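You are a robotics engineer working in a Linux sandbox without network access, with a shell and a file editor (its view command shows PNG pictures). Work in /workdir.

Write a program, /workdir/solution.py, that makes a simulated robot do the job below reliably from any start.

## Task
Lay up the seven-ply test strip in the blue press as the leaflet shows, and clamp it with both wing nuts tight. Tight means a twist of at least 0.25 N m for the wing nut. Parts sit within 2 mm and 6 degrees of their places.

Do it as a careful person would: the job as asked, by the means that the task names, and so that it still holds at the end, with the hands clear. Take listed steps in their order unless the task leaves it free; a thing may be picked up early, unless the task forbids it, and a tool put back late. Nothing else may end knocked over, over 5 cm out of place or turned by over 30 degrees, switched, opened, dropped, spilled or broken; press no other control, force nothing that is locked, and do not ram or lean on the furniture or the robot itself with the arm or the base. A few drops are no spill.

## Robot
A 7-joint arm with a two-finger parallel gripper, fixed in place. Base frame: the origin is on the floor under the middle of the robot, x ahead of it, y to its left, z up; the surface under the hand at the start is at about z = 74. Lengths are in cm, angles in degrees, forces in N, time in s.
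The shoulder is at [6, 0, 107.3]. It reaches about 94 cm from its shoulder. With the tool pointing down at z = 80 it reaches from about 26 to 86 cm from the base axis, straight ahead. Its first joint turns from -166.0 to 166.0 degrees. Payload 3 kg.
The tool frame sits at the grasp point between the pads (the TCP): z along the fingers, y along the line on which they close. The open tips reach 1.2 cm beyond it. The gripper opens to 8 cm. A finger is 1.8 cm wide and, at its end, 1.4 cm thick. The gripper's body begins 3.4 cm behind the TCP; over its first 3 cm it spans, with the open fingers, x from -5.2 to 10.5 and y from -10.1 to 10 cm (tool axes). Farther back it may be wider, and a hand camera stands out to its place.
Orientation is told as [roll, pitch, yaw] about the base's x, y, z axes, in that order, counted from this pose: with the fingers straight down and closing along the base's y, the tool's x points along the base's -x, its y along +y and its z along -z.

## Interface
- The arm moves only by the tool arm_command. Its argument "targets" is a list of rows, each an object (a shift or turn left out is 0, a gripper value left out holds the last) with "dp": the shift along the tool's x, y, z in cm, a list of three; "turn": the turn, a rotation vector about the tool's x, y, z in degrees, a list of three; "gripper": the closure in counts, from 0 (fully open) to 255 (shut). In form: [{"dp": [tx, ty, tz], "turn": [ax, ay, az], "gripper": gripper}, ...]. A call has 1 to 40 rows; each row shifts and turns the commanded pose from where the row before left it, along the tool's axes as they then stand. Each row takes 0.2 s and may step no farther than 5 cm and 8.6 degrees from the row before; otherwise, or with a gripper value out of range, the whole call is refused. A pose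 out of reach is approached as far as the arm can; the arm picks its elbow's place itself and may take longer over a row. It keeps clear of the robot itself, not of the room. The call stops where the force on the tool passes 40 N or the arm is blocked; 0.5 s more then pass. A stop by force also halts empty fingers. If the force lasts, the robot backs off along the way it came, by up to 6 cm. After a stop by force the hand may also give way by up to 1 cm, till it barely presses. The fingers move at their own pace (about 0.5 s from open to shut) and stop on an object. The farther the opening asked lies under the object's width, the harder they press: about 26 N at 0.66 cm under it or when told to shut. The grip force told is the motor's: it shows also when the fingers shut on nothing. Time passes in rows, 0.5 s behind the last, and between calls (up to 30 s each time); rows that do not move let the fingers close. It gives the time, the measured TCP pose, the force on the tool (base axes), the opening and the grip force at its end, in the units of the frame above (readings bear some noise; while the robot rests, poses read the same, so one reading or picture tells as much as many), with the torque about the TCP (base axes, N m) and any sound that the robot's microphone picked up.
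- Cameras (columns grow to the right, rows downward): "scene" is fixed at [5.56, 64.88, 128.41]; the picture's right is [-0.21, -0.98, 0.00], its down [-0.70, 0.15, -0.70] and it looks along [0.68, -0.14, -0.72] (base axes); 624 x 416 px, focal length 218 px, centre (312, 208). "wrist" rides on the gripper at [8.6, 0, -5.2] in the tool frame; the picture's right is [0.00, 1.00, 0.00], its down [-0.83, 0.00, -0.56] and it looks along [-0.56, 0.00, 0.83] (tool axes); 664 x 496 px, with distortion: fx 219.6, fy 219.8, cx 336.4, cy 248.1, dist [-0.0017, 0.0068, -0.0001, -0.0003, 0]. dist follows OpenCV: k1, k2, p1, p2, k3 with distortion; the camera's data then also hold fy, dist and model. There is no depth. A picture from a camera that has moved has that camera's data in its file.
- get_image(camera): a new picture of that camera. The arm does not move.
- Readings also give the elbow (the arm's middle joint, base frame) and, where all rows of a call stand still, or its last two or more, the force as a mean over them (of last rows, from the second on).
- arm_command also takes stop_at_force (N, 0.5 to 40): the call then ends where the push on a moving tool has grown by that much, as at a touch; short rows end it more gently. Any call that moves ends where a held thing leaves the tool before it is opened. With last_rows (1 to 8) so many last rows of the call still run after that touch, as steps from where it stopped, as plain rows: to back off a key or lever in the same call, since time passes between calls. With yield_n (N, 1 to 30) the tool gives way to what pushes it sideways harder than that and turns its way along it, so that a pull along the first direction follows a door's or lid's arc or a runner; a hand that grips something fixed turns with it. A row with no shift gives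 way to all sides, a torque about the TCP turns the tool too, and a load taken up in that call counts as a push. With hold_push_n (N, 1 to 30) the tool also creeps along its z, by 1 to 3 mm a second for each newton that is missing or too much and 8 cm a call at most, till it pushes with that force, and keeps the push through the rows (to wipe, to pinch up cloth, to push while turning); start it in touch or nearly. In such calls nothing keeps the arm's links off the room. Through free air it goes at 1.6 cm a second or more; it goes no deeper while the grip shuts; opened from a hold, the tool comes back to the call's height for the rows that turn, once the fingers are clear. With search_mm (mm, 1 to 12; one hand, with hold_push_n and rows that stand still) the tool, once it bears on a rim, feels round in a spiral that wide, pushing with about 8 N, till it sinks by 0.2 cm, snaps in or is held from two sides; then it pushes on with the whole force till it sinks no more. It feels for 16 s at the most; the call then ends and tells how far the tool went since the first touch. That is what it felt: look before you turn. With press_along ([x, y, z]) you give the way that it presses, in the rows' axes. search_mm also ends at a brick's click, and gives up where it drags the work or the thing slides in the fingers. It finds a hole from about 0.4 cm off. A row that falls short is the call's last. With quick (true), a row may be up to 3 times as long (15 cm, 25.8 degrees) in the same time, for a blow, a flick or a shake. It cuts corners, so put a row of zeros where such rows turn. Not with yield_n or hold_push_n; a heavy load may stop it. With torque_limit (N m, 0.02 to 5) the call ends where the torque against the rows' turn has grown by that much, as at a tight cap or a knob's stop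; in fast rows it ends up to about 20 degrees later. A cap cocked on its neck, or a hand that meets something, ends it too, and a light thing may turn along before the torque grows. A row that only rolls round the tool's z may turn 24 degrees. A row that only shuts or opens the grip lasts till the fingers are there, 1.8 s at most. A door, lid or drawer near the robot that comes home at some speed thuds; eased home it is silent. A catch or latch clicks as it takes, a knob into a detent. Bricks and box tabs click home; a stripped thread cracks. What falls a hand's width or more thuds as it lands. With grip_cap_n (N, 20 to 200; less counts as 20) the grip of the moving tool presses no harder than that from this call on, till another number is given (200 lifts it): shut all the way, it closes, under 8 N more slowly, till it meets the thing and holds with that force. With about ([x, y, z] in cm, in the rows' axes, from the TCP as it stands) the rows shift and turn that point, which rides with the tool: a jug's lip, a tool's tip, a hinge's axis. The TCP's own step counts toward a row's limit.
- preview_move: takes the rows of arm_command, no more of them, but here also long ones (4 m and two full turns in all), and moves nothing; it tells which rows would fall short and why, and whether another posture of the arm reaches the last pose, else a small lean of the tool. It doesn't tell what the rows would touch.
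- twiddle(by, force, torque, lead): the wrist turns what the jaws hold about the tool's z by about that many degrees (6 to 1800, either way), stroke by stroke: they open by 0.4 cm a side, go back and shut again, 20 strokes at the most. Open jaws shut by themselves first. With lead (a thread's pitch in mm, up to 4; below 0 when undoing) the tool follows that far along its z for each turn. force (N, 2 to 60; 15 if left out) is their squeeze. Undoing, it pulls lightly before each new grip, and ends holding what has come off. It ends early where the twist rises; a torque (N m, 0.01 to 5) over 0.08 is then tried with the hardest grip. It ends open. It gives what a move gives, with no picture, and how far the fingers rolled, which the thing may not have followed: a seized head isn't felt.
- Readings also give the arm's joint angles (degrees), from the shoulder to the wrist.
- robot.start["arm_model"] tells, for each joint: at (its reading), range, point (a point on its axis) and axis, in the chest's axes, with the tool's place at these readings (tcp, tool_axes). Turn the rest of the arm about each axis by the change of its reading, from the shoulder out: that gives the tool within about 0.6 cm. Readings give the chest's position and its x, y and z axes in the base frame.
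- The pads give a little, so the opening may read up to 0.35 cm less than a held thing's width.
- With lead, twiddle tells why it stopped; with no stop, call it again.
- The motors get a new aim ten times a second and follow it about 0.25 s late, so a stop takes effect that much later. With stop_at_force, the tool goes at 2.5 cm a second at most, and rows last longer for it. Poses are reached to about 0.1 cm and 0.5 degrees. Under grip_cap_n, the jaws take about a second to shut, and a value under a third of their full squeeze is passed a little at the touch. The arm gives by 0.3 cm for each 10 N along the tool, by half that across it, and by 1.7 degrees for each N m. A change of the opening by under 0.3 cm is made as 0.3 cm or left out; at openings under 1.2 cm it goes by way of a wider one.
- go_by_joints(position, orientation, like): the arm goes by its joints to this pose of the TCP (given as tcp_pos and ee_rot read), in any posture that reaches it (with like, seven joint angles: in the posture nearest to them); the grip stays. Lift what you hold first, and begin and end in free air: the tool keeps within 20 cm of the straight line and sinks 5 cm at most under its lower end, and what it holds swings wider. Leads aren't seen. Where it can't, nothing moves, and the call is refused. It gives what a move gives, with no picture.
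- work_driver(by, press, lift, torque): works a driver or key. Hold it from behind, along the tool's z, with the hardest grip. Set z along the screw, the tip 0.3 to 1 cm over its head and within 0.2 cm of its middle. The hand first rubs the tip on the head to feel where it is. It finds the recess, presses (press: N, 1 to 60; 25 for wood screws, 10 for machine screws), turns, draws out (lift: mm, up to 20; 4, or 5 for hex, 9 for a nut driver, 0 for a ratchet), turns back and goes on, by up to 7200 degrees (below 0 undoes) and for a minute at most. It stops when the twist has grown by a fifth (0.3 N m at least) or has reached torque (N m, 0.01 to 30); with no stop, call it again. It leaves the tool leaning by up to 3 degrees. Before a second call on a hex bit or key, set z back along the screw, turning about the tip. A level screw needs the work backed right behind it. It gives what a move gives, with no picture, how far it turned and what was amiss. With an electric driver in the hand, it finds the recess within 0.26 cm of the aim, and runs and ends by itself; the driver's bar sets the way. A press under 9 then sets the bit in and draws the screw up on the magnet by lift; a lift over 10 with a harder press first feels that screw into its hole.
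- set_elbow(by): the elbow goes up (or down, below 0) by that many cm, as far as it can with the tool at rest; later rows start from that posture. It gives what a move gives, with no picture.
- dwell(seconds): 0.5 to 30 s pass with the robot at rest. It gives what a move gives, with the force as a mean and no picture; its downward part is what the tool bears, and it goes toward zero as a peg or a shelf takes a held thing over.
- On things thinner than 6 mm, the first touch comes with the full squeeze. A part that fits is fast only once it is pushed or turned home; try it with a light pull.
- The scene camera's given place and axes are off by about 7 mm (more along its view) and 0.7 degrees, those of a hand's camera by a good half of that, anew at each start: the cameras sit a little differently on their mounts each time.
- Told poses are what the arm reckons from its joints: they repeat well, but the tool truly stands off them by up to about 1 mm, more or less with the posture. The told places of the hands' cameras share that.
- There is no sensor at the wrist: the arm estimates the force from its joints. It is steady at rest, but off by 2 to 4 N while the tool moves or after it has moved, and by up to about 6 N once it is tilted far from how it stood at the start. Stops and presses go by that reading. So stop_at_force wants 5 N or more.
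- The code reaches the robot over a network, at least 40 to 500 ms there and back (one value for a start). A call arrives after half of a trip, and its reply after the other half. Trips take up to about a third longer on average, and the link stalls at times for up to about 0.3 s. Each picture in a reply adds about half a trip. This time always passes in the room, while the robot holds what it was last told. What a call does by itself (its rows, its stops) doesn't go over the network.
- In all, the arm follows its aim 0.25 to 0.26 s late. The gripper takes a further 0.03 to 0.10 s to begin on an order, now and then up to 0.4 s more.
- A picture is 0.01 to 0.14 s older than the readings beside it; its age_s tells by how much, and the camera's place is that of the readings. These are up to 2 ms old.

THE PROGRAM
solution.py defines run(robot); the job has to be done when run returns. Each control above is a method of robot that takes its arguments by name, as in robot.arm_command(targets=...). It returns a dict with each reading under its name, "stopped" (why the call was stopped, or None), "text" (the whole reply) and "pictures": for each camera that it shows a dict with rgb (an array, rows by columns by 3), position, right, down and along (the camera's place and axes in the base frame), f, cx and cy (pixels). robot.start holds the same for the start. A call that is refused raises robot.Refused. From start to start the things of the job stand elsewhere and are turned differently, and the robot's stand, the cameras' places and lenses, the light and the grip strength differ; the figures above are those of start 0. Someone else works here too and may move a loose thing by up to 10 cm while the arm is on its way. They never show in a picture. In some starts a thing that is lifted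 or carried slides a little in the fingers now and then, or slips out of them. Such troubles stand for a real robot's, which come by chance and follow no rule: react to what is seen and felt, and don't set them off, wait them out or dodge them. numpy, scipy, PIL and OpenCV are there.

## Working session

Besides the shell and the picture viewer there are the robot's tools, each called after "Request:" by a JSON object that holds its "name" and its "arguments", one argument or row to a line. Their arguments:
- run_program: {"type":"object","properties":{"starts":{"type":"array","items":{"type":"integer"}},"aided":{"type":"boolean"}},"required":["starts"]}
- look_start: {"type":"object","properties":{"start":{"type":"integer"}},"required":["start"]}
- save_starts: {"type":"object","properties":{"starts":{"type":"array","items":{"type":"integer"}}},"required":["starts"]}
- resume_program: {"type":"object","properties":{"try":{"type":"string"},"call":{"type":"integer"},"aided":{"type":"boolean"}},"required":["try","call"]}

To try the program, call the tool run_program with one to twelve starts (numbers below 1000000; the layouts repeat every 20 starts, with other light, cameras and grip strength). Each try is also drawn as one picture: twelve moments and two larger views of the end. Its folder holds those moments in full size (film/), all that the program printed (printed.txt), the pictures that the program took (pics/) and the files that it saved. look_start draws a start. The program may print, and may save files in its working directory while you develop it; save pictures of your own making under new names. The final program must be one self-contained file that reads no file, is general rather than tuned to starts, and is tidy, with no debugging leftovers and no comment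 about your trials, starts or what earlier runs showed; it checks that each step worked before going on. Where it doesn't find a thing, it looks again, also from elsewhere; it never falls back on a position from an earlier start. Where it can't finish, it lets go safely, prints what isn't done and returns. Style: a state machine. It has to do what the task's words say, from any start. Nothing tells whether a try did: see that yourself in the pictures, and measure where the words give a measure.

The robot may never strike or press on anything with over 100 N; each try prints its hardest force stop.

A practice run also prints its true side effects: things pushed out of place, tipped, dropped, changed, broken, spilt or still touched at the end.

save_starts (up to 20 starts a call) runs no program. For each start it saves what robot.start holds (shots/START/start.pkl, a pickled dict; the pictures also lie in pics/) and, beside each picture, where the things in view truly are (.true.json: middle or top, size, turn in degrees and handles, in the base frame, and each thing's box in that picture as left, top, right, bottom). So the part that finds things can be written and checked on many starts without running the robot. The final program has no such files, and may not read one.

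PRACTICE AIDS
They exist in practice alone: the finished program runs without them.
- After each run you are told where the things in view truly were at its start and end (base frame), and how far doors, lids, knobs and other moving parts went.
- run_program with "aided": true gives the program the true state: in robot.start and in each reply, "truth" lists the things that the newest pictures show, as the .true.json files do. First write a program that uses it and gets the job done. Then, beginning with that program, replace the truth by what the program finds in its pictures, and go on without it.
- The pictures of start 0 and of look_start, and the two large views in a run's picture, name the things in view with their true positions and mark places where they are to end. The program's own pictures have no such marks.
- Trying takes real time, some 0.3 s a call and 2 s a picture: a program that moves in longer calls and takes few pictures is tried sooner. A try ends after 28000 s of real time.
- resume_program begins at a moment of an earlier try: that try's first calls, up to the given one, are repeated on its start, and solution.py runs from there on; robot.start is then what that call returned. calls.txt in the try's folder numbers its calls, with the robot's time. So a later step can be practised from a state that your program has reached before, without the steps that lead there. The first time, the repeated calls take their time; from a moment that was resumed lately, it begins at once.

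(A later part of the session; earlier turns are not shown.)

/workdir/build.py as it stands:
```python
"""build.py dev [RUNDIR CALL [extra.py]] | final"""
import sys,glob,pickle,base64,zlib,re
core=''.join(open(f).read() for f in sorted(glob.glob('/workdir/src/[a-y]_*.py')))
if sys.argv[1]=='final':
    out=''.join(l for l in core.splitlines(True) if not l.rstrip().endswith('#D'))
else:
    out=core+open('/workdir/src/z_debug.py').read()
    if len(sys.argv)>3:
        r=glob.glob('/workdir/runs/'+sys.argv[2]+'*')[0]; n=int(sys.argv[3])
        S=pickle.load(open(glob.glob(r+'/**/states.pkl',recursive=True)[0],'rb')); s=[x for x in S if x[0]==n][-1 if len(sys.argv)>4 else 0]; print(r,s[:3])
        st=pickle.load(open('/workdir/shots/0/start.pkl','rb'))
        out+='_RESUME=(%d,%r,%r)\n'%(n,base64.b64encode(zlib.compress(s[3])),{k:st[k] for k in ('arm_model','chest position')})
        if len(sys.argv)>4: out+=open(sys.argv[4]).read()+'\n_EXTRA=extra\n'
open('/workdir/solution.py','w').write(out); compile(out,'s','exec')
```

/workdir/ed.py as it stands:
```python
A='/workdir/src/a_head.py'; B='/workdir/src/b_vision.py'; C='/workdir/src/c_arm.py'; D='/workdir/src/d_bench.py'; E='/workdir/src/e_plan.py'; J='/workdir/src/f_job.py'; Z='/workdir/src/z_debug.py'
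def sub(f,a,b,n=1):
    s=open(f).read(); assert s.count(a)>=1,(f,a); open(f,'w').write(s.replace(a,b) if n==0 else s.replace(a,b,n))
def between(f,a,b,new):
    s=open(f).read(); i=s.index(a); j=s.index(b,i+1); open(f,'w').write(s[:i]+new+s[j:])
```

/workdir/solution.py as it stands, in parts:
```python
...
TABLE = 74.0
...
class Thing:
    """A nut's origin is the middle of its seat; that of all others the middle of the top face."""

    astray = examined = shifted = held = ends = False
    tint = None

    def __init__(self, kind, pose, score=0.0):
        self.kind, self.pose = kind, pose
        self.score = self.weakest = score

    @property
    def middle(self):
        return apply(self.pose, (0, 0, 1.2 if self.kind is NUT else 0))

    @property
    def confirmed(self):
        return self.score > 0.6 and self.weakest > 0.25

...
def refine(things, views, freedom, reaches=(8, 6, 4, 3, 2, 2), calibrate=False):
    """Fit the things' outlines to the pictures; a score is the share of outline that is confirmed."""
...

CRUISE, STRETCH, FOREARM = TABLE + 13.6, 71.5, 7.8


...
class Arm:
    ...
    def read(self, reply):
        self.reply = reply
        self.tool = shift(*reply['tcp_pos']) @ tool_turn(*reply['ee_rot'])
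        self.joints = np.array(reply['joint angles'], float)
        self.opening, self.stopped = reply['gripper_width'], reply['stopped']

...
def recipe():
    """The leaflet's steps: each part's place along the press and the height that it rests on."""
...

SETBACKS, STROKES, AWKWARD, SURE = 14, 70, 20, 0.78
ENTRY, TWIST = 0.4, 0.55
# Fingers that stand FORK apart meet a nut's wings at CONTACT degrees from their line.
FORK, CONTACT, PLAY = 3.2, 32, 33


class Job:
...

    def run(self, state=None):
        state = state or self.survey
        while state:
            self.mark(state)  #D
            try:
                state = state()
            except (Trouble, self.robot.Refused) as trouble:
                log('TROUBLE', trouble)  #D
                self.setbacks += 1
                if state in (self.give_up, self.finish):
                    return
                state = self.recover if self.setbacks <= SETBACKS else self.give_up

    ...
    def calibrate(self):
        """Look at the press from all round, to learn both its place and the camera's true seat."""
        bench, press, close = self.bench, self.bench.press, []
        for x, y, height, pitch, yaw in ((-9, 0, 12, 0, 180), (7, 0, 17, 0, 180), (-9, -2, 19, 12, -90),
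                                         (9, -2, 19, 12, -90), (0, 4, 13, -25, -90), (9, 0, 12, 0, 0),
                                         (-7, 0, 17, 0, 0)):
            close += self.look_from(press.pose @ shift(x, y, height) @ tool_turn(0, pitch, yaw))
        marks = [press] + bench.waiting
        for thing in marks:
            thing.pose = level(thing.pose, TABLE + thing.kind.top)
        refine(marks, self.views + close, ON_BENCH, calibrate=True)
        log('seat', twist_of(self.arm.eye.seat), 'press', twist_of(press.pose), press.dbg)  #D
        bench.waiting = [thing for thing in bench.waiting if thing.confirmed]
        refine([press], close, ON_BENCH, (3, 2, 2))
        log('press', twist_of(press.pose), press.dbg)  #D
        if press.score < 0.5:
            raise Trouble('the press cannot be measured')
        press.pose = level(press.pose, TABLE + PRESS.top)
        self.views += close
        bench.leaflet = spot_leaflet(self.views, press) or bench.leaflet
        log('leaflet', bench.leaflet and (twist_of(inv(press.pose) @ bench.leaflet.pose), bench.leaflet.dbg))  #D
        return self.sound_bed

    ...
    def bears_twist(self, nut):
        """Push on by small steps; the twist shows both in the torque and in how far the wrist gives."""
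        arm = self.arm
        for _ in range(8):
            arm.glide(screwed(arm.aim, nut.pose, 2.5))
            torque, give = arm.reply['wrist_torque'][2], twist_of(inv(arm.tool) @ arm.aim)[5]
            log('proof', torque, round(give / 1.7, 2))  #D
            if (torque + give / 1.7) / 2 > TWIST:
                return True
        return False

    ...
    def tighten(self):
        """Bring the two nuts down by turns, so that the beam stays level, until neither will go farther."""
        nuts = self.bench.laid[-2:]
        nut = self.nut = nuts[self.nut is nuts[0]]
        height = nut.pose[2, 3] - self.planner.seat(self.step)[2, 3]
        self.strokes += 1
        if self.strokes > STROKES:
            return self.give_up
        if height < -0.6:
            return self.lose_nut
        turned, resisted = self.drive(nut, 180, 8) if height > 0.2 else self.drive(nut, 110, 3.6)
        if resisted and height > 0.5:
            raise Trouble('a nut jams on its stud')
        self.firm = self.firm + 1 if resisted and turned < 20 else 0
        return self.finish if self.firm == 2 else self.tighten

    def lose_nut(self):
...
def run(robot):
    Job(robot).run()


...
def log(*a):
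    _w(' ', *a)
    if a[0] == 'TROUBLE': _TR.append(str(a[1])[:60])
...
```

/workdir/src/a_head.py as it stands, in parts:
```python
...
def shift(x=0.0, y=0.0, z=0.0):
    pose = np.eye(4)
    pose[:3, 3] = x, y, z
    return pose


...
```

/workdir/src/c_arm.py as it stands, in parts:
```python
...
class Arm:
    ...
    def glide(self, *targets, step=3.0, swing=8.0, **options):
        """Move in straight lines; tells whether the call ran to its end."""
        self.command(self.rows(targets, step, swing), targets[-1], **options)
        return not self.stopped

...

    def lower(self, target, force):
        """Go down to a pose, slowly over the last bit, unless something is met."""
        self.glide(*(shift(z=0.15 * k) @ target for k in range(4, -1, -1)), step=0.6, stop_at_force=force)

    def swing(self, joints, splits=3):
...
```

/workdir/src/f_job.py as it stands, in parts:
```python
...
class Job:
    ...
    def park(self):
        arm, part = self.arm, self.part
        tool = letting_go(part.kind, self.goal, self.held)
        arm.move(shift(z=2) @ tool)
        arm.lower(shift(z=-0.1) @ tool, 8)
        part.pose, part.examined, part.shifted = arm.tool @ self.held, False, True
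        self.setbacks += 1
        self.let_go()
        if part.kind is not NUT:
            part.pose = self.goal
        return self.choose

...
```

```bash
cd /workdir && python - <<'EOF'
from ed import *
sub(C,'''    def lower(self, target, force):
        """Go down to a pose, slowly over the last bit, unless something is met."""
        self.glide(*(shift(z=0.15 * k) @ target for k in range(4, -1, -1)), step=0.6, stop_at_force=force)
''','''    def lower(self, target, force, steps=4):
        """Go down to a pose, over the last bit in small steps, unless something is met."""
        stops = [shift(z=height) @ target for height in np.linspace(0.6, 0, steps + 1)]
        self.glide(*stops, step=0.6, stop_at_force=force)
''')
sub(J,"arm.lower(shift(z=-0.1) @ tool, 8)","arm.lower(shift(z=-0.1) @ tool, 8, steps=10)")
EOF
cat src/b_vision.py
```

```text
# ---------------------------------------------------------------- seeing

ON_BENCH = np.array([1.0, 1.0, 0.03, 0.1, 0.1, 5.0])
ANYHOW = np.array([1.0, 1.0, 0.4, 3.0, 2.0, 5.0])
FALLEN = np.array([2.0, 2.0, 2.0, 20.0, 12.0, 12.0])
IN_HAND = np.array([0.4, 0.06, 0.2, 0.4, 3.0, 0.5])
MOUNT = np.array([0.25, 0.25, 0.25, 0.3, 0.3, 0.3])
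BLEACHED = 245


def finger_corners(opening, side):
    """The pad and the shank of one finger, in the tool frame."""
    pad = [(x, y, z) for x in (-0.9, 0.9) for y, z in ((0, 1.2), (1.4, 1.2), (0, -0.9), (1.6, -0.9))]
    shank = [(x, y, z) for x in (-1.05, 1.05) for y, z in ((0.1, -0.7), (1.6, -0.7), (0.3, -3.5), (3.0, -3.5))]
    return [(np.array(part) + (0, opening / 2, 0)) * (1, side, 1) for part in (pad, shank)]


class Eye:
    """What is learnt about the wrist camera: its true seat on the mount and its colour cast."""

    def __init__(self):
        self.seat = np.eye(4)
        self.grey = np.array([np.log(105), 0.05, 0.1])

    def balance(self, views):
        """Take the commonest dull colour on the bench as grey."""
        spots = np.vstack([circle(180) * radius + (0, 0, TABLE) for radius in range(50, 86, 2)])
        tints = np.vstack([view.sample(view.logs, view.project(spots))[view.sees(spots)] for view in views])
        grey = self.grey
        for width in (2, 1.5, 1, 1, 1):
            weights = np.exp(-0.5 * (((tints - grey) / (0.25, 0.04, 0.05) / width) ** 2).sum(1))
            grey = weights @ tints / weights.sum()
        self.grey[1:] = grey[1:]

    def likeness(self, logs, kind, tint=None):
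        """How like the kind's colour the tints are; the pale crossbands lose their hue in bright light."""
        tint = self.grey + kind.tint if tint is None else tint
        distance = ((logs - tint.astype(np.float32)) / np.float32(kind.spread)) ** 2
        if kind is BAND:
            distance[..., 1:] *= np.clip((np.log(BLEACHED) - logs[..., :1]) / 0.1, 0, 1)
        return 1 / (1 + distance.sum(-1) ** 3)


class View:
    """One picture of the wrist camera, with the hand's own outline masked out."""

    def __init__(self, eye, shot, tool, opening):
        self.eye, self.tool = eye, tool
        self.lens = shot['f'], shot.get('fy', shot['f']), shot['cx'] - 0.5, shot['cy'] - 0.5
        self.distortion = shot.get('dist', np.zeros(5))
        self.told = shift(*shot['position'])
        axes = np.array([shot['right'], shot['down'], shot['along']], float).T
        self.told[:3, :3] = Rotation.from_matrix(axes).as_matrix()
        self.rgb = cv2.GaussianBlur(np.asarray(shot['rgb'], np.float32), (0, 0), 0.6)
        red, green, blue = np.moveaxis(np.log(self.rgb + 4), 2, 0)
        self.logs = np.dstack([green, red - green, green - blue])
        self.logs[self.rgb[..., 1] > BLEACHED, 1:] = eye.grey[1:]
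        hidden = np.zeros(green.shape, np.uint8)
        hidden[int(0.86 * len(hidden)):] = 1
        for part in finger_corners(opening, 1) + finger_corners(opening, -1):
            cv2.fillConvexPoly(hidden, cv2.convexHull(self.project(apply(tool, part)).astype(np.int32)), 1)
        self.clear = 1 - cv2.dilate(hidden, np.ones((15, 15), np.uint8)).astype(np.float32)
        self.clear[:3] = self.clear[:, :3] = self.clear[:, -3:] = 0

    @property
    def pose(self):
        return self.told @ self.eye.seat

    def project(self, points):
        pose = self.pose
        local = (points - pose[:3, 3]) @ pose[:3, :3]
        x, y = np.moveaxis(local[..., :2] / np.maximum(local[..., 2:], 0.01), -1, 0)
        k1, k2, p1, p2 = self.distortion[:4]
        square = np.minimum(x * x + y * y, 5)
        gain = 1 + k1 * square + k2 * square * square
        fx, fy, cx, cy = self.lens
        far = square >= 5
        return np.stack([cx + fx * (x * gain + ~far * 2 * p1 * x * y + p2 * (square + 2 * x * x * ~far)),
                         cy + fy * (y * gain + ~far * 2 * p2 * x * y + p1 * (square + 2 * y * y * ~far))], -1)

    @staticmethod
    def sample(image, pixels, how=cv2.INTER_LINEAR):
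        grid = np.clip(pixels, -50, 2000).astype(np.float32).reshape(len(pixels), -1, 2)
        return cv2.remap(image, grid, None, how).reshape(pixels.shape[:-1] + image.shape[2:])

    def sees(self, points):
        return self.sample(self.clear, self.project(points)) > 0.99

    def tint_of(self, thing):
        """The colour that the thing's top face has in this light."""
        rim, normals, sides = outline(thing.kind)
        points = apply(thing.pose, (rim - 0.5 * normals)[sides < 4])
        points = points[self.sees(points)]
        return np.median(self.sample(self.logs, self.project(points)), 0) if len(points) > 3 else None

    def plan(self, middle, span, step, height):
        """The picture redrawn as a plan of one level: tints, visibility and each cell's place."""
        line = np.arange(-round(span / step), round(span / step) + 1) * step
        places = np.dstack(np.meshgrid(middle[0] + line, middle[1] + line) + (np.full((len(line),) * 2, height),))
        pixels = self.project(places)
        return self.sample(self.logs, pixels), self.sample(self.clear, pixels) > 0.99, places

    def edges(self, thing, reach):
        """Search across the thing's outline: model points, image normals, offsets and sides."""
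        rim, normals, sides = outline(thing.kind)
        camera = apply(inv(thing.pose), self.pose[:3, 3])
        facing = ((camera - rim) * normals).sum(1)
        wall = facing * thing.kind.size[2] * self.lens[0] / ((camera - rim) ** 2).sum(1)
        usable = (wall < 0.7) | ((wall > reach + 2.5) & (thing.kind is not PRESS))
        usable &= norm(camera - rim, axis=1) < 60
        feet = (wall >= 0.7) & (sides < 4) & thing.held
        rim = np.vstack([rim[usable], rim[feet] * (1, 1, -1) - (0, 0, thing.kind.size[2])])
        normals, sides = np.vstack([normals[usable], normals[feet]]), np.r_[sides[usable], sides[feet]]
        if not len(rim):
            return None
        pixels = self.project(apply(thing.pose, rim))
        along = self.project(apply(thing.pose, rim + 0.02 * np.cross((0, 0, 1), normals))) - pixels
        along /= norm(along, axis=1, keepdims=True) + 1e-9
        across = along[:, ::-1] * (1, -1)
        across *= np.sign(((self.project(apply(thing.pose, rim + 0.02 * normals)) - pixels) * across).sum(1))[:, None]
        steps = np.arange(-reach - 1, reach + 1.01, 0.5)
        lines = pixels[:, None] + across[:, None] * steps[:, None]
        clear = self.sample(self.clear, lines) > 0.99
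        visible = clear[:, abs(steps) <= 3].all(1)
        profile = sum(self.sample(self.rgb, lines + k * along[:, None], cv2.INTER_CUBIC) for k in (-1, 0, 1)) / 3
        slope = norm(profile[:, 2:] - profile[:, :-2], axis=2)
        before, peak, after = slope[:, :-2], slope[:, 1:-1], slope[:, 2:]
        inside = self.sample(self.logs, lines[:, 2:-2] - 2.5 * across[:, None])
        merit = (peak >= before) * (peak >= after) * (peak > 4) * np.sqrt(peak)
        merit = merit * self.eye.likeness(inside, thing.kind, thing.tint)
        merit = merit * clear[:, 2:-2] * np.exp(-0.5 * (steps[2:-2] / reach) ** 2)
        best = np.arange(len(rim)), merit.argmax(1)
        bend = np.minimum(before[best] - 2 * peak[best] + after[best], -1e-6)
        offsets = steps[2:-2][best[1]] + np.clip(0.25 * (before[best] - after[best]) / bend, -0.5, 0.5)
        offsets[merit[best] < 0.25] = 99
        return rim[visible], across[visible], offsets[visible], sides[visible]


def refine(things, views, freedom, reaches=(8, 6, 4, 3, 2, 2), calibrate=False):
    """Fit the things' outlines to the pictures; a score is the share of outline that is confirmed."""
    eye = views[0].eye
    starts = [thing.pose for thing in things] + [np.eye(4)]
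    stiffness = np.r_[np.tile(freedom, len(things)), MOUNT] ** -2.0
    for reach in reaches:
        slopes, offsets, owners = [np.zeros((0, len(stiffness)))], [[]], [np.zeros((0, 2))]
        for view, (k, thing) in product(views, enumerate(things)):
            found = view.edges(thing, reach)
            if found is None or not len(found[0]):
                continue
            rim, across, offset, sides = found
            points = apply(thing.pose, rim)
            pull = np.stack([((view.project(points + step) - view.project(points)) * across).sum(1) * 100
                             for step in np.eye(3) / 100], 1)
            slope = np.zeros((len(rim), len(stiffness)))
            own = pull @ thing.pose[:3, :3]
            slope[:, 6 * k:6 * k + 6] = np.c_[own, np.radians(np.cross(rim, own))]
            if calibrate:
                own = -pull @ view.pose[:3, :3]
                slope[:, -6:] = np.c_[own, np.radians(np.cross(apply(inv(view.pose), points), own))]
            slopes.append(slope)
            offsets.append(offset)
            owners.append(np.c_[np.full(len(rim), k), sides])
        slopes, offsets, owners = np.vstack(slopes), np.concatenate(offsets), np.vstack(owners)
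        poses = [thing.pose for thing in things] + [eye.seat if calibrate else np.eye(4)]
        moved = np.concatenate([twist_of(inv(start) @ pose) for start, pose in zip(starts, poses)])
        step = np.zeros(len(stiffness))
        for scale in (reach, reach / 2, reach / 3):
            weights = (offsets < 50) / (1 + ((offsets - slopes @ step) / scale) ** 2) ** 2
            step = np.linalg.solve(slopes.T @ (slopes * weights[:, None]) + np.diag(stiffness),
                                   slopes.T @ (weights * offsets) - moved * stiffness)
        for k, thing in enumerate(things):
            thing.pose = thing.pose @ pose_of(step[6 * k:6 * k + 6])
        if calibrate:
            eye.seat = eye.seat @ pose_of(step[-6:])
    confirmed = abs(offsets - slopes @ step) < 1.2
    for k, thing in enumerate(things):
        sides = [confirmed[(owners == (k, side)).all(1)] for side in range(5)]
        shares = [side.mean() for side in sides if len(side) >= 3]
        thing.score = float(np.mean(shares)) if len(shares) >= 3 - thing.held else 0.0
        thing.weakest = min((side.mean() for side in sides[:4] if len(side) >= 8), default=thing.score)
        thing.ends = bool(sides[0].sum() + sides[2].sum() + sides[4].sum() > 5)
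        thing.dbg = [(len(s), round(float(s.mean()), 2) if len(s) else 0) for s in sides]  #D


def slid(image, x, y):
    """The image read at an offset of whole cells."""
    return cv2.warpAffine(image, np.float32([[1, 0, -round(x)], [0, 1, -round(y)]]), image.shape[::-1],
                          flags=cv2.INTER_NEAREST)


def contrast(one, other):
    return np.minimum(cv2.transform(cv2.absdiff(one, other), np.float32([[3.0, 3.0, 3.0]])), 1)


def peaks(scores, least, gap):
    """The cells where the score is highest within the gap, best first."""
    rows, columns = np.nonzero((scores > least) & (scores >= cv2.dilate(scores, np.ones((gap, gap), np.uint8))))
    return sorted(zip(rows, columns), key=lambda cell: -scores[cell])[:14]


def spot_blocks(view, wanted, middle, span, least=0.33):
    """Rough poses of rectangular things, by their colour and their four sides; wanted are (kind, top) pairs."""
    step, plane = 0.25, TABLE + 2.0
    logs, seen, places = view.plan(middle, span, step, plane)
    camera, size = view.pose[:3, 3], seen.shape
    likeness = {kind: np.where(seen, view.eye.likeness(logs, kind), np.float32(0.5)) for kind, _ in wanted}
    best = [(kind, (camera[2] - plane) / (camera[2] - TABLE - top), np.zeros(size, np.float32), np.zeros(size))
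            for kind, top in wanted]
    for angle in range(0, 180, 3):
        spin = cv2.getRotationMatrix2D(((size[0] - 1) / 2,) * 2, angle, 1)
        tints = cv2.warpAffine(logs, spin, size)
        known = cv2.erode(cv2.warpAffine(seen.astype(np.uint8), spin, size), np.ones((5, 5), np.uint8)) > 0
        steps = [np.where(known, contrast(np.roll(tints, 2, axis), np.roll(tints, -1, axis)), np.float32(0.35))
                 for axis in (0, 1)]
        for kind, scale, scores, angles in best:
            length, width = np.array(kind.size[:2]) * scale / step
            box = int(length / 2 - 1) * 2 + 1, int(width / 2 - 1) * 2 + 1
            long_side, end = cv2.blur(steps[0], (box[0], 1)), cv2.blur(steps[1], (1, box[1]))
            sides = [slid(long_side, 0, 0.5 + width / 2), slid(long_side, 0, 0.5 - width / 2),
                     slid(end, 0.5 + length / 2, 0), slid(end, 0.5 - length / 2, 0)]
            score = cv2.blur(cv2.warpAffine(likeness[kind], spin, size), box)
            score *= sum(sides) / 8 + np.minimum.reduce(sides) / 2
            score = cv2.warpAffine(score, spin, size, flags=cv2.INTER_LINEAR | cv2.WARP_INVERSE_MAP)
            angles[score > scores] = angle
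            np.maximum(scores, score, out=scores)
    return [Thing(kind, shift(*(camera + (places[cell] - camera) / scale)) @ turn(z=angles[cell]), scores[cell])
            for kind, scale, scores, angles in best for cell in peaks(scores, least, 25)]


def spot_washers(view, top, middle, span):
    """Rough poses of washers: grey rings that stand out from their ground and their hole."""
    step = 0.125
    logs, seen, places = view.plan(middle, span, step, TABLE + top)

    def ring(image, radius):
        return [np.roll(image, tuple(np.round(way[:2] * radius / step).astype(int)), (0, 1)) for way in circle(12)]

    face = ring(logs, 1.0)
    mean = sum(face) / len(face)
    scores = sum(ring(view.eye.likeness(logs, WASHER) * seen, 1.0)) / len(face)
    scores *= sum(contrast(mean, ground) for ground in ring(logs, 1.8)) / len(face)
    scores *= contrast(mean, cv2.blur(logs, (3, 3))) * (1 - sum(contrast(mean, part) for part in face) / len(face))
    return [Thing(WASHER, shift(*places[cell]), scores[cell]) for cell in peaks(scores, 0.15, 25)]


def spot_nuts(view, top, middle, span):
    """Rough places of wing nuts: patches of brass of about their size."""
    logs, seen, places = view.plan(middle, span, 0.25, TABLE + top)
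    brass = view.eye.likeness(logs, NUT) * seen
    scores = cv2.GaussianBlur(brass, (0, 0), 6) - cv2.GaussianBlur(brass, (0, 0), 16)
    return [Thing(NUT, shift(*places[cell]), scores[cell]) for cell in peaks(scores, 0.07, 17)]


def spot_leaflet(views, press):
    """The leaflet on its stand, found by the long step from bench to brighter paper behind the press; else None."""
    half = LEAFLET.size[0] / 2
    foot = np.c_[np.linspace(1 - half, half - 1, 12), np.zeros((12, 2))]
    rise = apply(turn(x=-LEAFLET_SLOPE), (0, -1, 0))
    ends = np.array([(side * (half - 0.6), 0, 0) + rise * up for side in (-1, 1) for up in (2, 5, 8)])
    paper = np.vstack([foot + 0.7 * rise, ends])
    beyond = np.vstack([foot + (0, 0.7, 0), ends + np.sign(ends * (1, 0, 0)) * 1.4])
    places = lattice(np.arange(-22, 22.1), np.arange(-36, -9, 0.5), [LEAFLET_FOOT - PRESS.top])
    maps = [np.dstack([view.logs[..., 0], view.clear, view.eye.likeness(view.logs, LEAFLET)]) for view in views]
    guesses = []
    for angle in range(-24, 25, 2):
        points = apply(press.pose, places[:, None] + apply(turn(z=angle), [paper, beyond])[:, None])
        steps = []
        for view, layers in zip(views, maps):
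            light, clear, like = np.moveaxis(view.sample(layers, view.project(points).reshape(-1, len(paper), 2)), 2, 0)
            (inner, outer), seen = np.split(light, 2), np.prod(np.split(clear, 2), 0)
            steps.append(seen * like[:len(places)] * np.clip((inner - outer - 0.1) / 0.25, 0, 1))
        scores = np.max(steps, 0).mean(1)
        stand = press.pose @ shift(*places[scores.argmax()]) @ turn(z=angle) @ turn(x=-LEAFLET_SLOPE)
        guesses.append(Thing(LEAFLET, stand @ shift(y=-LEAFLET.size[1] / 2), scores.max()))
    guesses.sort(key=lambda guess: -guess.score)
    log('leaflet guesses', [(round(g.score, 2), twist_of(inv(press.pose) @ g.pose)[:2].round(1).tolist()) for g in guesses[:3]])  #D
    fits = [remeasure(guess, views, (1, 1, 1, 0.3, 1, 2), (14, 10, 8, 6, 4, 3, 2)) for guess in guesses[:4]]
    return next((best for best in (max(fits, key=lambda fit: fit.score), guesses[0]) if best.score > 0.5), None)


class NutFit:
    """Matches the silhouette of a wing nut with the brass seen round a place."""

    def __init__(self, views, place):
        self.solids = solids(NUT)
        self.patches = []
        for view in views:
            radius = 4.3 * view.lens[0] / norm(view.pose[:3, 3] - place)
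            grid = np.array(list(product(np.linspace(-radius, radius, 49), repeat=2)))
            pixels = grid[norm(grid, axis=1) < radius] + view.project(place)
            pixels = pixels[view.sample(view.clear, pixels) > 0.99]
            if len(pixels) > 700:
                brass, bleached = self.brass(view, pixels)
                self.patches.append((view, pixels[~bleached], brass[~bleached], max(radius / 24, 1.6)))

    @staticmethod
    def brass(view, pixels):
        """How like brass each pixel is, and where a highlight leaves that open."""
        logs, (_, green, blue) = view.sample(view.logs, pixels), view.sample(view.rgb, pixels).T
        _, reddish, yellowish = (logs - view.eye.grey).T
        brass = (yellowish - 2.5 * np.maximum(reddish - 0.25, 0) - 0.4 * np.maximum(3.8 - logs[:, 0], 0) - 0.3) / 0.36
        gleam = np.where(green > 185, np.log((green + 1) / (blue + 1)) - view.eye.grey[2], 0)
        return np.clip(brass, gleam > 0.35, 1), (gleam <= 0.35) & ((gleam > 0.1) | (green > 240))

    def centre(self, place):
        """The point near the place at which the lines of sight to the brass meet."""
        stiffness, pull = 0.02 * np.eye(3), 0.02 * place
        for view, pixels, brass, _ in self.patches:
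            pixel = (brass ** 2 @ pixels + view.project(place)) / (brass @ brass + 1)
            ray = view.pose[:3, :3] @ np.r_[(pixel - view.lens[2:]) / view.lens[:2], 1]
            across = np.eye(3) - np.outer(ray, ray) / (ray @ ray)
            stiffness, pull = stiffness + across, pull + across @ view.pose[:3, 3]
        return np.linalg.solve(stiffness, pull)

    def drawn(self, pose):
        for view, pixels, brass, blur in self.patches:
            outside = np.inf
            for solid in self.solids:
                hull = cv2.convexHull(view.project(apply(pose, solid)).astype(np.float32))[:, 0]
                normals = (np.roll(hull, -1, 0) - hull)[:, ::-1] * (1, -1)
                normals /= norm(normals, axis=1, keepdims=True) + 1e-9
                outside = np.minimum(outside, (normals @ pixels.T - (normals * hull).sum(1)[:, None]).max(0))
            yield np.clip(0.5 - outside / (2 * blur), 0, 1), brass

    def misfit(self, pose):
        return np.concatenate([model - brass for model, brass in self.drawn(pose)])

    def improve(self, start, freedom, rounds=8):
        """The nut near the start that fits best; its score is the overlap of model and brass."""
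        if not self.patches:
            return Thing(NUT, start)
        pose, stiffness = start, np.asarray(freedom, float) ** -2.0
        nudges = np.array([0.03, 0.03, 0.03, 1.0, 1.0, 1.0])
        for _ in range(rounds):
            misfit = self.misfit(pose)
            slopes = np.stack([self.misfit(pose @ pose_of(nudge)) - misfit for nudge in np.diag(nudges)], 1) / nudges
            step = np.linalg.solve(slopes.T @ slopes + np.diag(stiffness),
                                   -slopes.T @ misfit - stiffness * twist_of(inv(start) @ pose))
            pose = pose @ pose_of(step)
        model, brass = np.hstack(list(self.drawn(pose)))
        return Thing(NUT, pose, np.minimum(model, brass).sum() / (np.maximum(model, brass).sum() + 1e-6))


def fit_nut(views, place):
    """The pose of a wing nut near the place, which may stand, lie on its hub or lean on its wing tips."""
    fit, rough = NutFit(views, place), []
    if not fit.patches:
        return Thing(NUT, shift(*place))
    for middle, (lying, span) in product((place, fit.centre(place)), ((0, 180), (90, 360), (119, 360))):
        starts = [shift(*middle) @ turn(z=yaw) @ turn(x=lying) @ shift(z=-1.25) for yaw in range(0, span, 20)]
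        starts.sort(key=lambda start: norm(fit.misfit(start)))
        rough += [fit.improve(start, (1, 1, 1, 3, 8, 5), 4) for start in starts[:span // 180]]
    return fit.improve(max(rough, key=lambda nut: nut.score).pose, (1, 1, 1, 10, 10, 15))


def remeasure(thing, views, freedom, reaches=(8, 6, 4, 3, 2, 2)):
    """The thing as the pictures show it near its known pose."""
    if thing.kind is NUT:
        return NutFit(views, thing.middle).improve(thing.pose, freedom)
    fitted = copy(thing)
    refine([fitted], views, freedom, reaches)
    return fitted


def fit_held(part, view):
    """The pose of a part in the hand, which may have slid or pivoted between the pads."""
    if part.kind is NUT:
        slid_only, turned = (remeasure(part, [view], (0.1, 0.1, 0.1) + (angle,) * 3) for angle in (0.01, 5))
        return turned if turned.score > slid_only.score + 0.02 else slid_only
    part.held, part.tint = True, view.tint_of(part)
    held, fits = inv(view.tool) @ part.pose, [remeasure(part, [view], IN_HAND, (4, 3, 2, 2))]
    for x, z, pitch in ((0, 0, 0), (0.7, 0, 0), (-0.7, 0, 0), (0, 0.5, 0),
                        (0, 0, 8), (0, 0, -8), (0, 0, 18), (0, 0, -18)):
        if fits[-1].score > 0.88:
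            break
        part.pose = view.tool @ shift(x, 0, z) @ turn(y=pitch) @ held
        fit = remeasure(part, [view], IN_HAND, (14, 10, 6, 4, 3, 2))
        fits += [fit] * (fit.ends or not x)
    return max(fits, key=lambda fit: fit.score + 0.06 * (fit is fits[0]))


def fit_fallen(rough, views):
    """The pose of a part that may lie at any slope."""
    pitch = 12 if rough.kind.size[0] > 10 else 24
    fits = [remeasure(Thing(rough.kind, rough.pose @ turn(*slope, 0)), views, FALLEN, (12, 9, 6, 4, 3, 2))
            for slope in ((0, 0), (28, 0), (-28, 0), (0, pitch), (0, -pitch))]
    return remeasure(max(fits, key=lambda fit: fit.score + fit.weakest), views, FALLEN)
```

```bash
cd /workdir && cat src/d_bench.py; cat src/z_debug.py
```

```text
# ---------------------------------------------------------------- the bench as it is known

class Bench:
    """The press, the leaflet, the parts that wait or are laid, and the racks under them."""

    def __init__(self, shoulder):
        self.shoulder = shoulder
        self.press = self.leaflet = None
        self.waiting, self.laid, self.homes, self.racks = [], [], [], []

    def furnish(self):
        """Note where each part was found, and the racks that the plies and the washers lie on."""
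        self.homes = [Thing(thing.kind, thing.pose) for thing in self.waiting if thing.kind is not NUT]
        raised = [home for home in self.homes if home.pose[2, 3] > TABLE + 1.5]
        for kinds in ((FACE, CORE), (BAND,)):
            plies = [home for home in raised if home.kind in kinds]
            if plies:
                middle, (length, width), angle = cv2.minAreaRect(self.footprint(plies))
                self.racks.append(post(shift(*middle, TABLE + 0.8) @ turn(z=angle), length + 1.2, width + 1.2))
                self.racks += [post(level(ply.pose, TABLE + 1.7), ply.kind.size[0] + 1.6, 3.3) for ply in plies]
        washers = [home.middle for home in raised if home.kind is WASHER]
        for middle in washers:
            block = shift(*middle[:2], TABLE + 1.55) @ turn(z=heading(washers[0] - washers[-1]))
            self.racks.append(post(block, 1.6 if len(washers) > 1 else 4.8, 4.8))

    @staticmethod
    def footprint(things):
        return np.vstack([apply(thing.pose, outline(thing.kind)[0]) for thing in things])[:, :2].astype(np.float32)

    def obstacles(self, without=None):
        boxes = list(self.racks)
        if self.press:
            press = self.press.pose
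            boxes.append(post(press, *PRESS.size[:2]))
            for x, y in product((-1, 1), repeat=2):
                boxes += [post(press @ shift(x * along, y * GUIDE_Y), 1.4, 0.85, GUIDE_TOP) for along in GUIDES_X]
                boxes.append(post(press @ shift(x * 16.9, y * 3.5), 1.3, 1.3, 0.4))
            for x in (-1, 1):
                boxes.append(post(press @ shift(x * 10.98), 0.8, 2.7, GUIDE_TOP))
                boxes.append(post(press @ shift(x * STUD_X), 1.1, 1.1, STUD_TOP))
        if self.leaflet:
            boxes.append((self.leaflet.pose @ shift(z=-8), np.array(LEAFLET.size) / 2 + (0.3, 0.5, 8)))
        for thing in self.waiting + self.laid:
            if thing is without:
                continue
            if thing.kind is NUT:
                boxes.append((thing.pose @ shift(z=1.3), np.array(NUT.size) / 2))
            else:
                boxes.append(post(thing.pose, *thing.kind.size[:2]))
        return Obstacles(boxes)

    def from_studs(self, place):
        """The level distance of a place from the line between the studs."""
        x, y, _ = apply(inv(self.press.pose), place)
        return np.hypot(max(abs(x) - STUD_X, 0), y)

    def in_press(self, thing):
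        points = apply(inv(self.press.pose) @ thing.pose, np.vstack(solids(thing.kind)))
        return bool(((abs(points[:, 0]) < 16.3) & (abs(points[:, 1]) < 4.2)).any())

    def free_places(self, without):
        """Places on the bare bench among the racks, away from the press, the roomiest first."""
        hull = cv2.convexHull(self.footprint([home for home in self.homes if home.kind is not WASHER] + [self.press]))
        places = apply(self.press.pose, lattice(np.arange(-40, 41, 2), np.arange(0, 33, 2), [-PRESS.top]))
        places = places[[cv2.pointPolygonTest(hull, tuple(place[:2]), True) > 2.0 and self.from_studs(place) > 10
                         for place in places]]
        rooms = self.obstacles(without).distances(places + (0, 0, 0.5), 9.0)
        radii = norm(places[:, :2] - self.shoulder[:2], axis=1)
        chosen = []
        for k in np.argsort(0.4 * np.maximum(abs(radii - 52) - 16, 0) - rooms):
            if rooms[k] > 3.5 and all(norm(places[k] - other) > 3.5 for other in chosen):
                chosen.append(places[k])
        return chosen[:12]

    def on_leaflet(self, view, thing):
        """Whether the line of sight to the thing ends on the leaflet, which shows the parts too."""
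        if not self.leaflet:
            return False
        face = inv(self.leaflet.pose)
        camera, place = apply(face, view.pose[:3, 3]), apply(face, thing.pose[:3, 3])
        crossing = camera + (place - camera) * camera[2] / (camera[2] - place[2] + 1e-9)
        return place[2] < 0.5 and (abs(crossing[:2]) < np.array(LEAFLET.size[:2]) / 2 + 0.5).all()

    def echo(self, view, thing):
        """Whether the line of sight to a nut or a washer passes through one that is known."""
        sight = thing.pose[:3, 3] - view.pose[:3, 3]
        return any(norm(np.cross(other.middle - view.pose[:3, 3], sight)) < 1.8 * norm(sight)
                   for other in self.waiting + self.laid if other.kind is thing.kind and other.kind not in BLOCKS)

    def known(self, thing, fallen):
        """Whether a find is one of the things already noted."""
        near = 1.5 if fallen else thing.kind.size[1] * 0.8
        return any(other.kind is thing.kind and norm((other.middle - thing.middle) * (1, 1, 0.7)) < near
                   for other in self.waiting + self.laid)

    def glimpse(self, views, kinds, middle, fallen):
        """Rough finds of these kinds, best first; fallen things may lie at any height."""
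        wanted = [(kind, top) for kind in kinds
                  for top in (min(kind.top, kind.size[2]) + np.arange(0, 8.1, 1.6) if fallen else [kind.top])]
        blocks = [pair for pair in wanted if pair[0] in BLOCKS]
        rough = []
        for view in views:
            area = (view.tool[:2, 3], 38) if middle is None else (middle, 24)
            seen = spot_blocks(view, blocks, *area, 0.2 if fallen else 0.33) if blocks else []
            for kind, top in wanted:
                if kind not in BLOCKS:
                    seen += (spot_nuts if kind is NUT else spot_washers)(view, top, *area)
            rough += [thing for thing in seen if not self.on_leaflet(view, thing) and not self.echo(view, thing)
                      and 18 < apart(thing.pose, shift(*self.shoulder)) < 95]
        return sorted(rough, key=lambda thing: -thing.score)

    def spot(self, views, kinds, middle=None, fallen=False):
        """The things of these kinds that the pictures show and that are not yet known, best first."""
        rough, found = self.glimpse(views, kinds, middle, fallen), []
        for kind in kinds:
            distinct, gap = [], 1.5 if fallen else min(kind.size[0] * 0.7, 4.5)
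            for thing in rough:
                if (thing.kind is kind and not self.known(thing, fallen)
                        and all(norm(thing.pose[:3, 3] - other.pose[:3, 3]) > gap for other in distinct)):
                    distinct.append(thing)
            for guess in distinct[:8 if fallen else kind.count + 2]:
                place = guess.pose[:3, 3]
                if kind is NUT:
                    nearest = sorted(views, key=lambda view: norm(view.pose[:3, 3] - place))
                    thing = fit_nut([view for view in nearest if view.sees(place[None])[0]][:3], place)
                    thing.score -= max(0, abs(thing.middle[2] - TABLE - 1.4) - (9 if fallen else 1.5))
                elif fallen:
                    thing = fit_fallen(guess, views)
                    thing.score = (3 * thing.score + thing.weakest) / 4
                else:
                    thing = remeasure(guess, views, ON_BENCH * (1, 1, 10, 1, 1, 1))
                    thing.score = (thing.score + guess.score) / 2
                thing.astray = fallen
                log('spot', kind.name, '%.2f %.2f' % (guess.score, thing.score), twist_of(thing.pose))  #D
                if thing.score > (0.5 if kind in (PRESS, BOARD) else 0.62) and self.rests(thing):
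                    found.append(thing)
        return sorted(found, key=lambda thing: -thing.score)

    def rests(self, thing):
        """Whether a find is neither sunk in the bench nor, if it is taken to have fallen, afloat in the air."""
        gap = self.obstacles().gap(apply(thing.pose, np.vstack(solids(thing.kind)))) if thing.astray else 0
        return thing.middle[2] > TABLE - 0.2 and gap < 2.0

    def note(self, found, least=0.0):
        """Add what is new among the finds to the things that wait, the surest first."""
        for thing in sorted(found, key=lambda thing: -thing.score):
            count = sum(other.kind is thing.kind for other in self.waiting + self.laid)
            if (count < thing.kind.count and thing.score > least and not self.known(thing, thing.astray)
                    and (thing.astray or self.from_studs(thing.middle) > 4.5)):
                self.waiting.append(thing)

    def bears_washer(self, board):
        return any((abs(apply(inv(board.pose), thing.middle)[:2]) < (13, 1.5)).all()
                   for thing in self.waiting if thing.kind is WASHER)

    def missing(self):
        known = [thing.kind for thing in self.waiting + self.laid]
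        return [kind for kind in (FACE, CORE, BAND, PLATE, BEAM, WASHER, NUT) if known.count(kind) < kind.count]



# ---- development harness
import pickle as _pk, base64 as _b64, zlib as _zl, traceback as _tb, time as _tm
np.set_printoptions(precision=2, suppress=True, linewidth=200)
_LOG = []
def _w(*a):
    with open('log.txt', 'a') as f: print(*a, file=f)
class _Spy:
    def __init__(s, r): s.r, s.n, s.start, s.Refused, s.t = r, 0, r.start, r.Refused, 0
    def __getattr__(s, k):
        f = getattr(s.r, k)
        def g(**kw):
            try: o = f(**kw)
            except s.Refused as e:
                _w('   #%d %s REFUSED %s' % (s.n + 1, k, e)); raise
            s.n += 1
            if k == 'get_image': _w('   #%d pic' % s.n)
            elif 'tcp_pos' in o:
                s.t = o['time_s']
                _w('   #%d %s t=%.0f p=%s r=%s F=%s T=%s w=%.2f g=%.0f %s %s' % (s.n, k[:3], o['time_s'], o['tcp_pos'], o['ee_rot'], o['wrist_force'], o['wrist_torque'], o['gripper_width'], o['grasp_force'], ('STOP ' + str(o['stopped'])) if o['stopped'] else '',
                   ' | '.join(l for l in o['text'].split('\n') if l.split(':')[0] not in ('time_s', 'tcp_pos', 'ee_rot', 'wrist_force', 'wrist_torque', 'gripper_width', 'grasp_force', 'joint angles', 'elbow', 'chest position', 'chest axes'))))
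            return o
        return g
def _save(self, state):
    d = {k: v for k, v in self.__dict__.items() if k not in ('robot', 'arm', 'views', 'planner')}
    a = {k: v for k, v in self.arm.__dict__.items() if k not in ('robot', 'reply')}
    import io
    class P(_pk.Pickler):
        def persistent_id(s, o):
            for k, v in (globals().items() if isinstance(o, (Kind, type)) else ()):
                if o is v and k[0] != '_': return k
    b = io.BytesIO(); P(b).dump((d, a, state.__name__))
    _LOG.append((self.robot.n, state.__name__, len(self.bench.laid), b.getvalue()))
    _pk.dump(_LOG, open('states.pkl', 'wb'))
def _restore(job, blob):
    import io
    class U(_pk.Unpickler):
        def persistent_load(s, k): return globals()[k]
    d, a, name = U(io.BytesIO(blob)).load()
    job.__dict__.update(d); job.arm.__dict__.update(a); job.planner.bench = job.bench; return name
def _mark(self, state):
    _w('== %s [%d laid] after call %d t=%.0f cpu=%.0f' % (state.__name__, len(self.bench.laid), self.robot.n, self.robot.t, _tm.process_time()))
    _save(self, state)
Job.mark = _mark
def log(*a):
    _w(' ', *a)
    if a[0] == 'TROUBLE': _TR.append(str(a[1])[:60])
_TR = []
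STOP = False
_look = Arm.look
def _look2(self):
    v = _look(self); _w('   view', self.robot.n, np.round(self.tool[:3].ravel(), 4).tolist(), self.opening); return v
Arm.look = _look2
_RESUME = None
_EXTRA = None
def run(robot):
    spy = _Spy(robot)
    try:
        if _RESUME:
            spy.n = _RESUME[0]; spy.start = dict(robot.start)
            for k, v in _RESUME[2].items(): spy.start.setdefault(k, v)
        job = Job(spy)
        if _RESUME:
            name = _restore(job, _zl.decompress(_b64.b64decode(_RESUME[1])))
            if _EXTRA: _EXTRA(job)
            else: job.run(getattr(job, name))
        else: job.run()
        print('laid', len(job.bench.laid), 't', spy.t, _TR)
    except Exception as e:
        _w(_tb.format_exc()); print('EXC', repr(e), 'laid', len(job.bench.laid), 't', spy.t)
```

```bash
cd /workdir && cp -r src src_run038_plus && python - <<'EOF'
from ed import *
sub(B,'''def refine(things, views, freedom, reaches=(8, 6, 4, 3, 2, 2), calibrate=False):
    """Fit the things' outlines to the pictures; a score is the share of outline that is confirmed."""
    eye = views[0].eye
''','''def refine(things, views, freedom, reaches=(8, 6, 4, 3, 2, 2), eye=None):
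    """Fit the things, and an eye's seat if given, to the pictures; a score is the share of outline confirmed."""
''')
sub(B,'''            if calibrate:
                own''','''            if eye:
                own''')
sub(B,"[eye.seat if calibrate else np.eye(4)]","[eye.seat if eye else np.eye(4)]")
sub(B,'''        if calibrate:
            eye.seat''','''        if eye:
            eye.seat''')
sub(J,"refine(marks, self.views + close, ON_BENCH, calibrate=True)","refine(marks, self.views + close, ON_BENCH, eye=self.arm.eye)")
sub(J,'''    def run(self, state=None):
        state = state or self.survey
''','''    def run(self):
        state = self.survey
        state = self.__dict__.pop('resume', state)  #D
''')
sub(J,'''            except (Trouble, self.robot.Refused) as trouble:
                log('TROUBLE', trouble)  #D
''','''            except (Trouble, ValueError, self.robot.Refused) as trouble:
                log('TROUBLE', trouble)  #D
                print('Setback: %s.' % trouble)
''')
sub(Z,"else: job.run(getattr(job, name))","else: job.resume = getattr(job, name); job.run()")
sub(J,'''            log('proof', torque, round(give / 1.7, 2))  #D
            if (torque + give / 1.7) / 2 > TWIST:
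''','''            log('proof', torque, round(give / 1.7, 2))  #D
            nut.twist = (torque + give / GIVE) / 2
            if nut.twist > TWIST:
''')
sub(J,'''        return self.finish if self.firm == 2 else self.tighten
''','''        if self.firm < 2:
            return self.tighten
        print('Done: the strip is clamped, with twists of %.2f and %.2f N m.' % (nuts[0].twist, nuts[1].twist))
        return self.finish
''')
sub(J,'''SETBACKS, STROKES, AWKWARD, SURE = 14, 70, 20, 0.78
ENTRY, TWIST = 0.4, 0.55
''','''SETBACKS, STROKES = 14, 70  # the most setbacks in one step, and the most strokes for both nuts
AWKWARD = 20  # a part whose best grip costs more than this is first slid to a better place
SURE = 0.78  # the score from which a find is noted at once
ENTRY = 0.4  # how far short of its place a crossband is lowered
TWIST, GIVE = 0.55, 1.7  # the twist that a nut is brought to (N m), and the wrist's give for each N m
''')
sub(J,'''FORK, CONTACT, PLAY = 3.2, 32, 33
''','''FORK, CONTACT, PLAY = 3.2, 32, 33
''')
sub(J,'''# Fingers that stand FORK apart meet a nut's wings at CONTACT degrees from their line.
''','''# Fingers that stand FORK apart meet a nut's wings at CONTACT degrees from their line; a stroke begins PLAY before.
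''')
sub(A,'''    tint = None
''','''    tint = twist = None
''')
sub(C,'''CRUISE, STRETCH, FOREARM = TABLE + 13.6, 71.5, 7.8
''','''CRUISE = TABLE + 13.6  # the height at which the tool travels
STRETCH, FOREARM = 71.5, 7.8  # the wrist's longest way from the shoulder, and the forearm's radius
''')
sub(B,'''ON_BENCH = np.array(''','''# How far a fit may shift and turn a thing, or the camera on its mount, from where it was expected.
ON_BENCH = np.array(''')
EOF
python build.py final && wc solution.py && grep -n -E "log\(|dbg|STOP|#D|mark\(|open\(|print\(" solution.py | grep -v "np.log" ; awk 'length>120{print FILENAME": "FNR": "length}' solution.py; (python -m pyflakes solution.py; python -m pycodestyle --max-line-length=120 solution.py | head -20) 2>&1 | head -30
```

```text
 1823 11399 92605 solution.py
799:                middle, (length, width), angle = cv2.minAreaRect(self.footprint(plies))
808:    def footprint(things):
844:        hull = cv2.convexHull(self.footprint([home for home in self.homes if home.kind is not WASHER] + [self.press]))
1225:                print('Setback: %s.' % trouble)
1761:        print('Done: the strip is clamped, with twists of %.2f and %.2f N m.' % (nuts[0].twist, nuts[1].twist))
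1801:        print('Not done: %s.' % ', '.join(left + ['tightening the nuts']))
python3.13: No module named pyflakes
python3.13: No module named pycodestyle
```

```bash
cd /workdir && cat > lint.py <<'EOF'
import ast,builtins,symtable,collections
src=open('solution.py').read(); t=ast.parse(src)
loads=collections.Counter(); stores={}
for n in ast.walk(t):
    if isinstance(n,ast.Name):
        if isinstance(n.ctx,ast.Load): loads[n.id]+=1
        else: stores.setdefault(n.id,n.lineno)
    elif isinstance(n,ast.Attribute):
        if isinstance(n.ctx,ast.Load): loads[n.attr]+=1
        else: stores.setdefault(n.attr,n.lineno)
    elif isinstance(n,(ast.FunctionDef,ast.ClassDef)): stores.setdefault(n.name,n.lineno)
    elif isinstance(n,ast.alias): stores.setdefault(n.asname or n.name,n.lineno)
print('never read:',[(k,v) for k,v in stores.items() if not loads[k] and k not in('_','__init__')])
top=symtable.symtable(src,'s','exec'); glob={s.get_name() for s in top.get_symbols() if s.is_assigned() or s.is_imported() or s.is_namespace()}
def walk(tb):
    for s in tb.get_symbols():
        if s.is_global() and s.get_name() not in glob and not hasattr(builtins,s.get_name()): print('undefined',tb.get_name(),s.get_name())
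    for c in tb.get_children(): walk(c)
walk(top)
for f in ast.walk(t):
    if isinstance(f,ast.FunctionDef):
        L={n.id for n in ast.walk(f) if isinstance(n,ast.Name) and isinstance(n.ctx,ast.Load)}
        S={n.id for n in ast.walk(f) if isinstance(n,ast.Name) and not isinstance(n.ctx,ast.Load)}|{a.arg for a in f.args.args}
        u=S-L-{'_','self'}
        if u: print('unused in',f.name,u)
EOF
python lint.py; grep -n -i -E "start [0-9]|trial|earlier run|layout|seed|debug|TODO" solution.py | head; python -c "
import importlib.util,sys
s=importlib.util.spec_from_file_location('s','/workdir/solution.py');m=importlib.util.module_from_spec(s);s.loader.exec_module(m);print([x.name for x in m.recipe()])"; sed -n 1190,1232p solution.py
```

```text
never read: []
['face veneer of ply 1', 'crossband 1 of ply 2', 'crossband 2 of ply 2', 'crossband 3 of ply 2', 'core veneer of ply 3', 'crossband 1 of ply 4', 'crossband 2 of ply 4', 'crossband 3 of ply 4', 'core veneer of ply 5', 'crossband 1 of ply 6', 'crossband 2 of ply 6', 'crossband 3 of ply 6', 'face veneer of ply 7', 'pressure plate', 'clamp beam', 'washer 1', 'washer 2', 'wing nut 1', 'wing nut 2']
                route = high and ends[:1] + high + [goal]
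        return route


# ---------------------------------------------------------------- the job

SETBACKS, STROKES = 14, 70  # the most setbacks in one step, and the most strokes for both nuts
AWKWARD = 20  # a part whose best grip costs more than this is first slid to a better place
SURE = 0.78  # the score from which a find is noted at once
ENTRY = 0.4  # how far short of its place a crossband is lowered
TWIST, GIVE = 0.55, 1.7  # the twist that a nut is brought to (N m), and the wrist's give for each N m
# Fingers that stand FORK apart meet a nut's wings at CONTACT degrees from their line; a stroke begins PLAY before.
FORK, CONTACT, PLAY = 3.2, 32, 33


class Job:
    """The state machine: each state is a method that returns the next one."""

    def __init__(self, robot):
        self.robot, self.arm = robot, Arm(robot)
        self.bench = Bench(self.arm.shoulder)
        self.planner = Planner(self.arm, self.bench)
        self.steps, self.views = recipe(), []
        self.part = self.grip = self.goal = self.slide = None
        self.holding = self.refuted = False
        self.leads, self.spoilt = [], []
        self.setbacks = self.refusals = self.firm = self.strokes = 0
        self.nut = None

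    def run(self):
        state = self.survey
        while state:
            try:
                state = state()
            except (Trouble, ValueError, self.robot.Refused) as trouble:
                print('Setback: %s.' % trouble)
                self.setbacks += 1
                if state in (self.give_up, self.finish):
                    return
                state = self.recover if self.setbacks <= SETBACKS else self.give_up

    @property
    def step(self):
```

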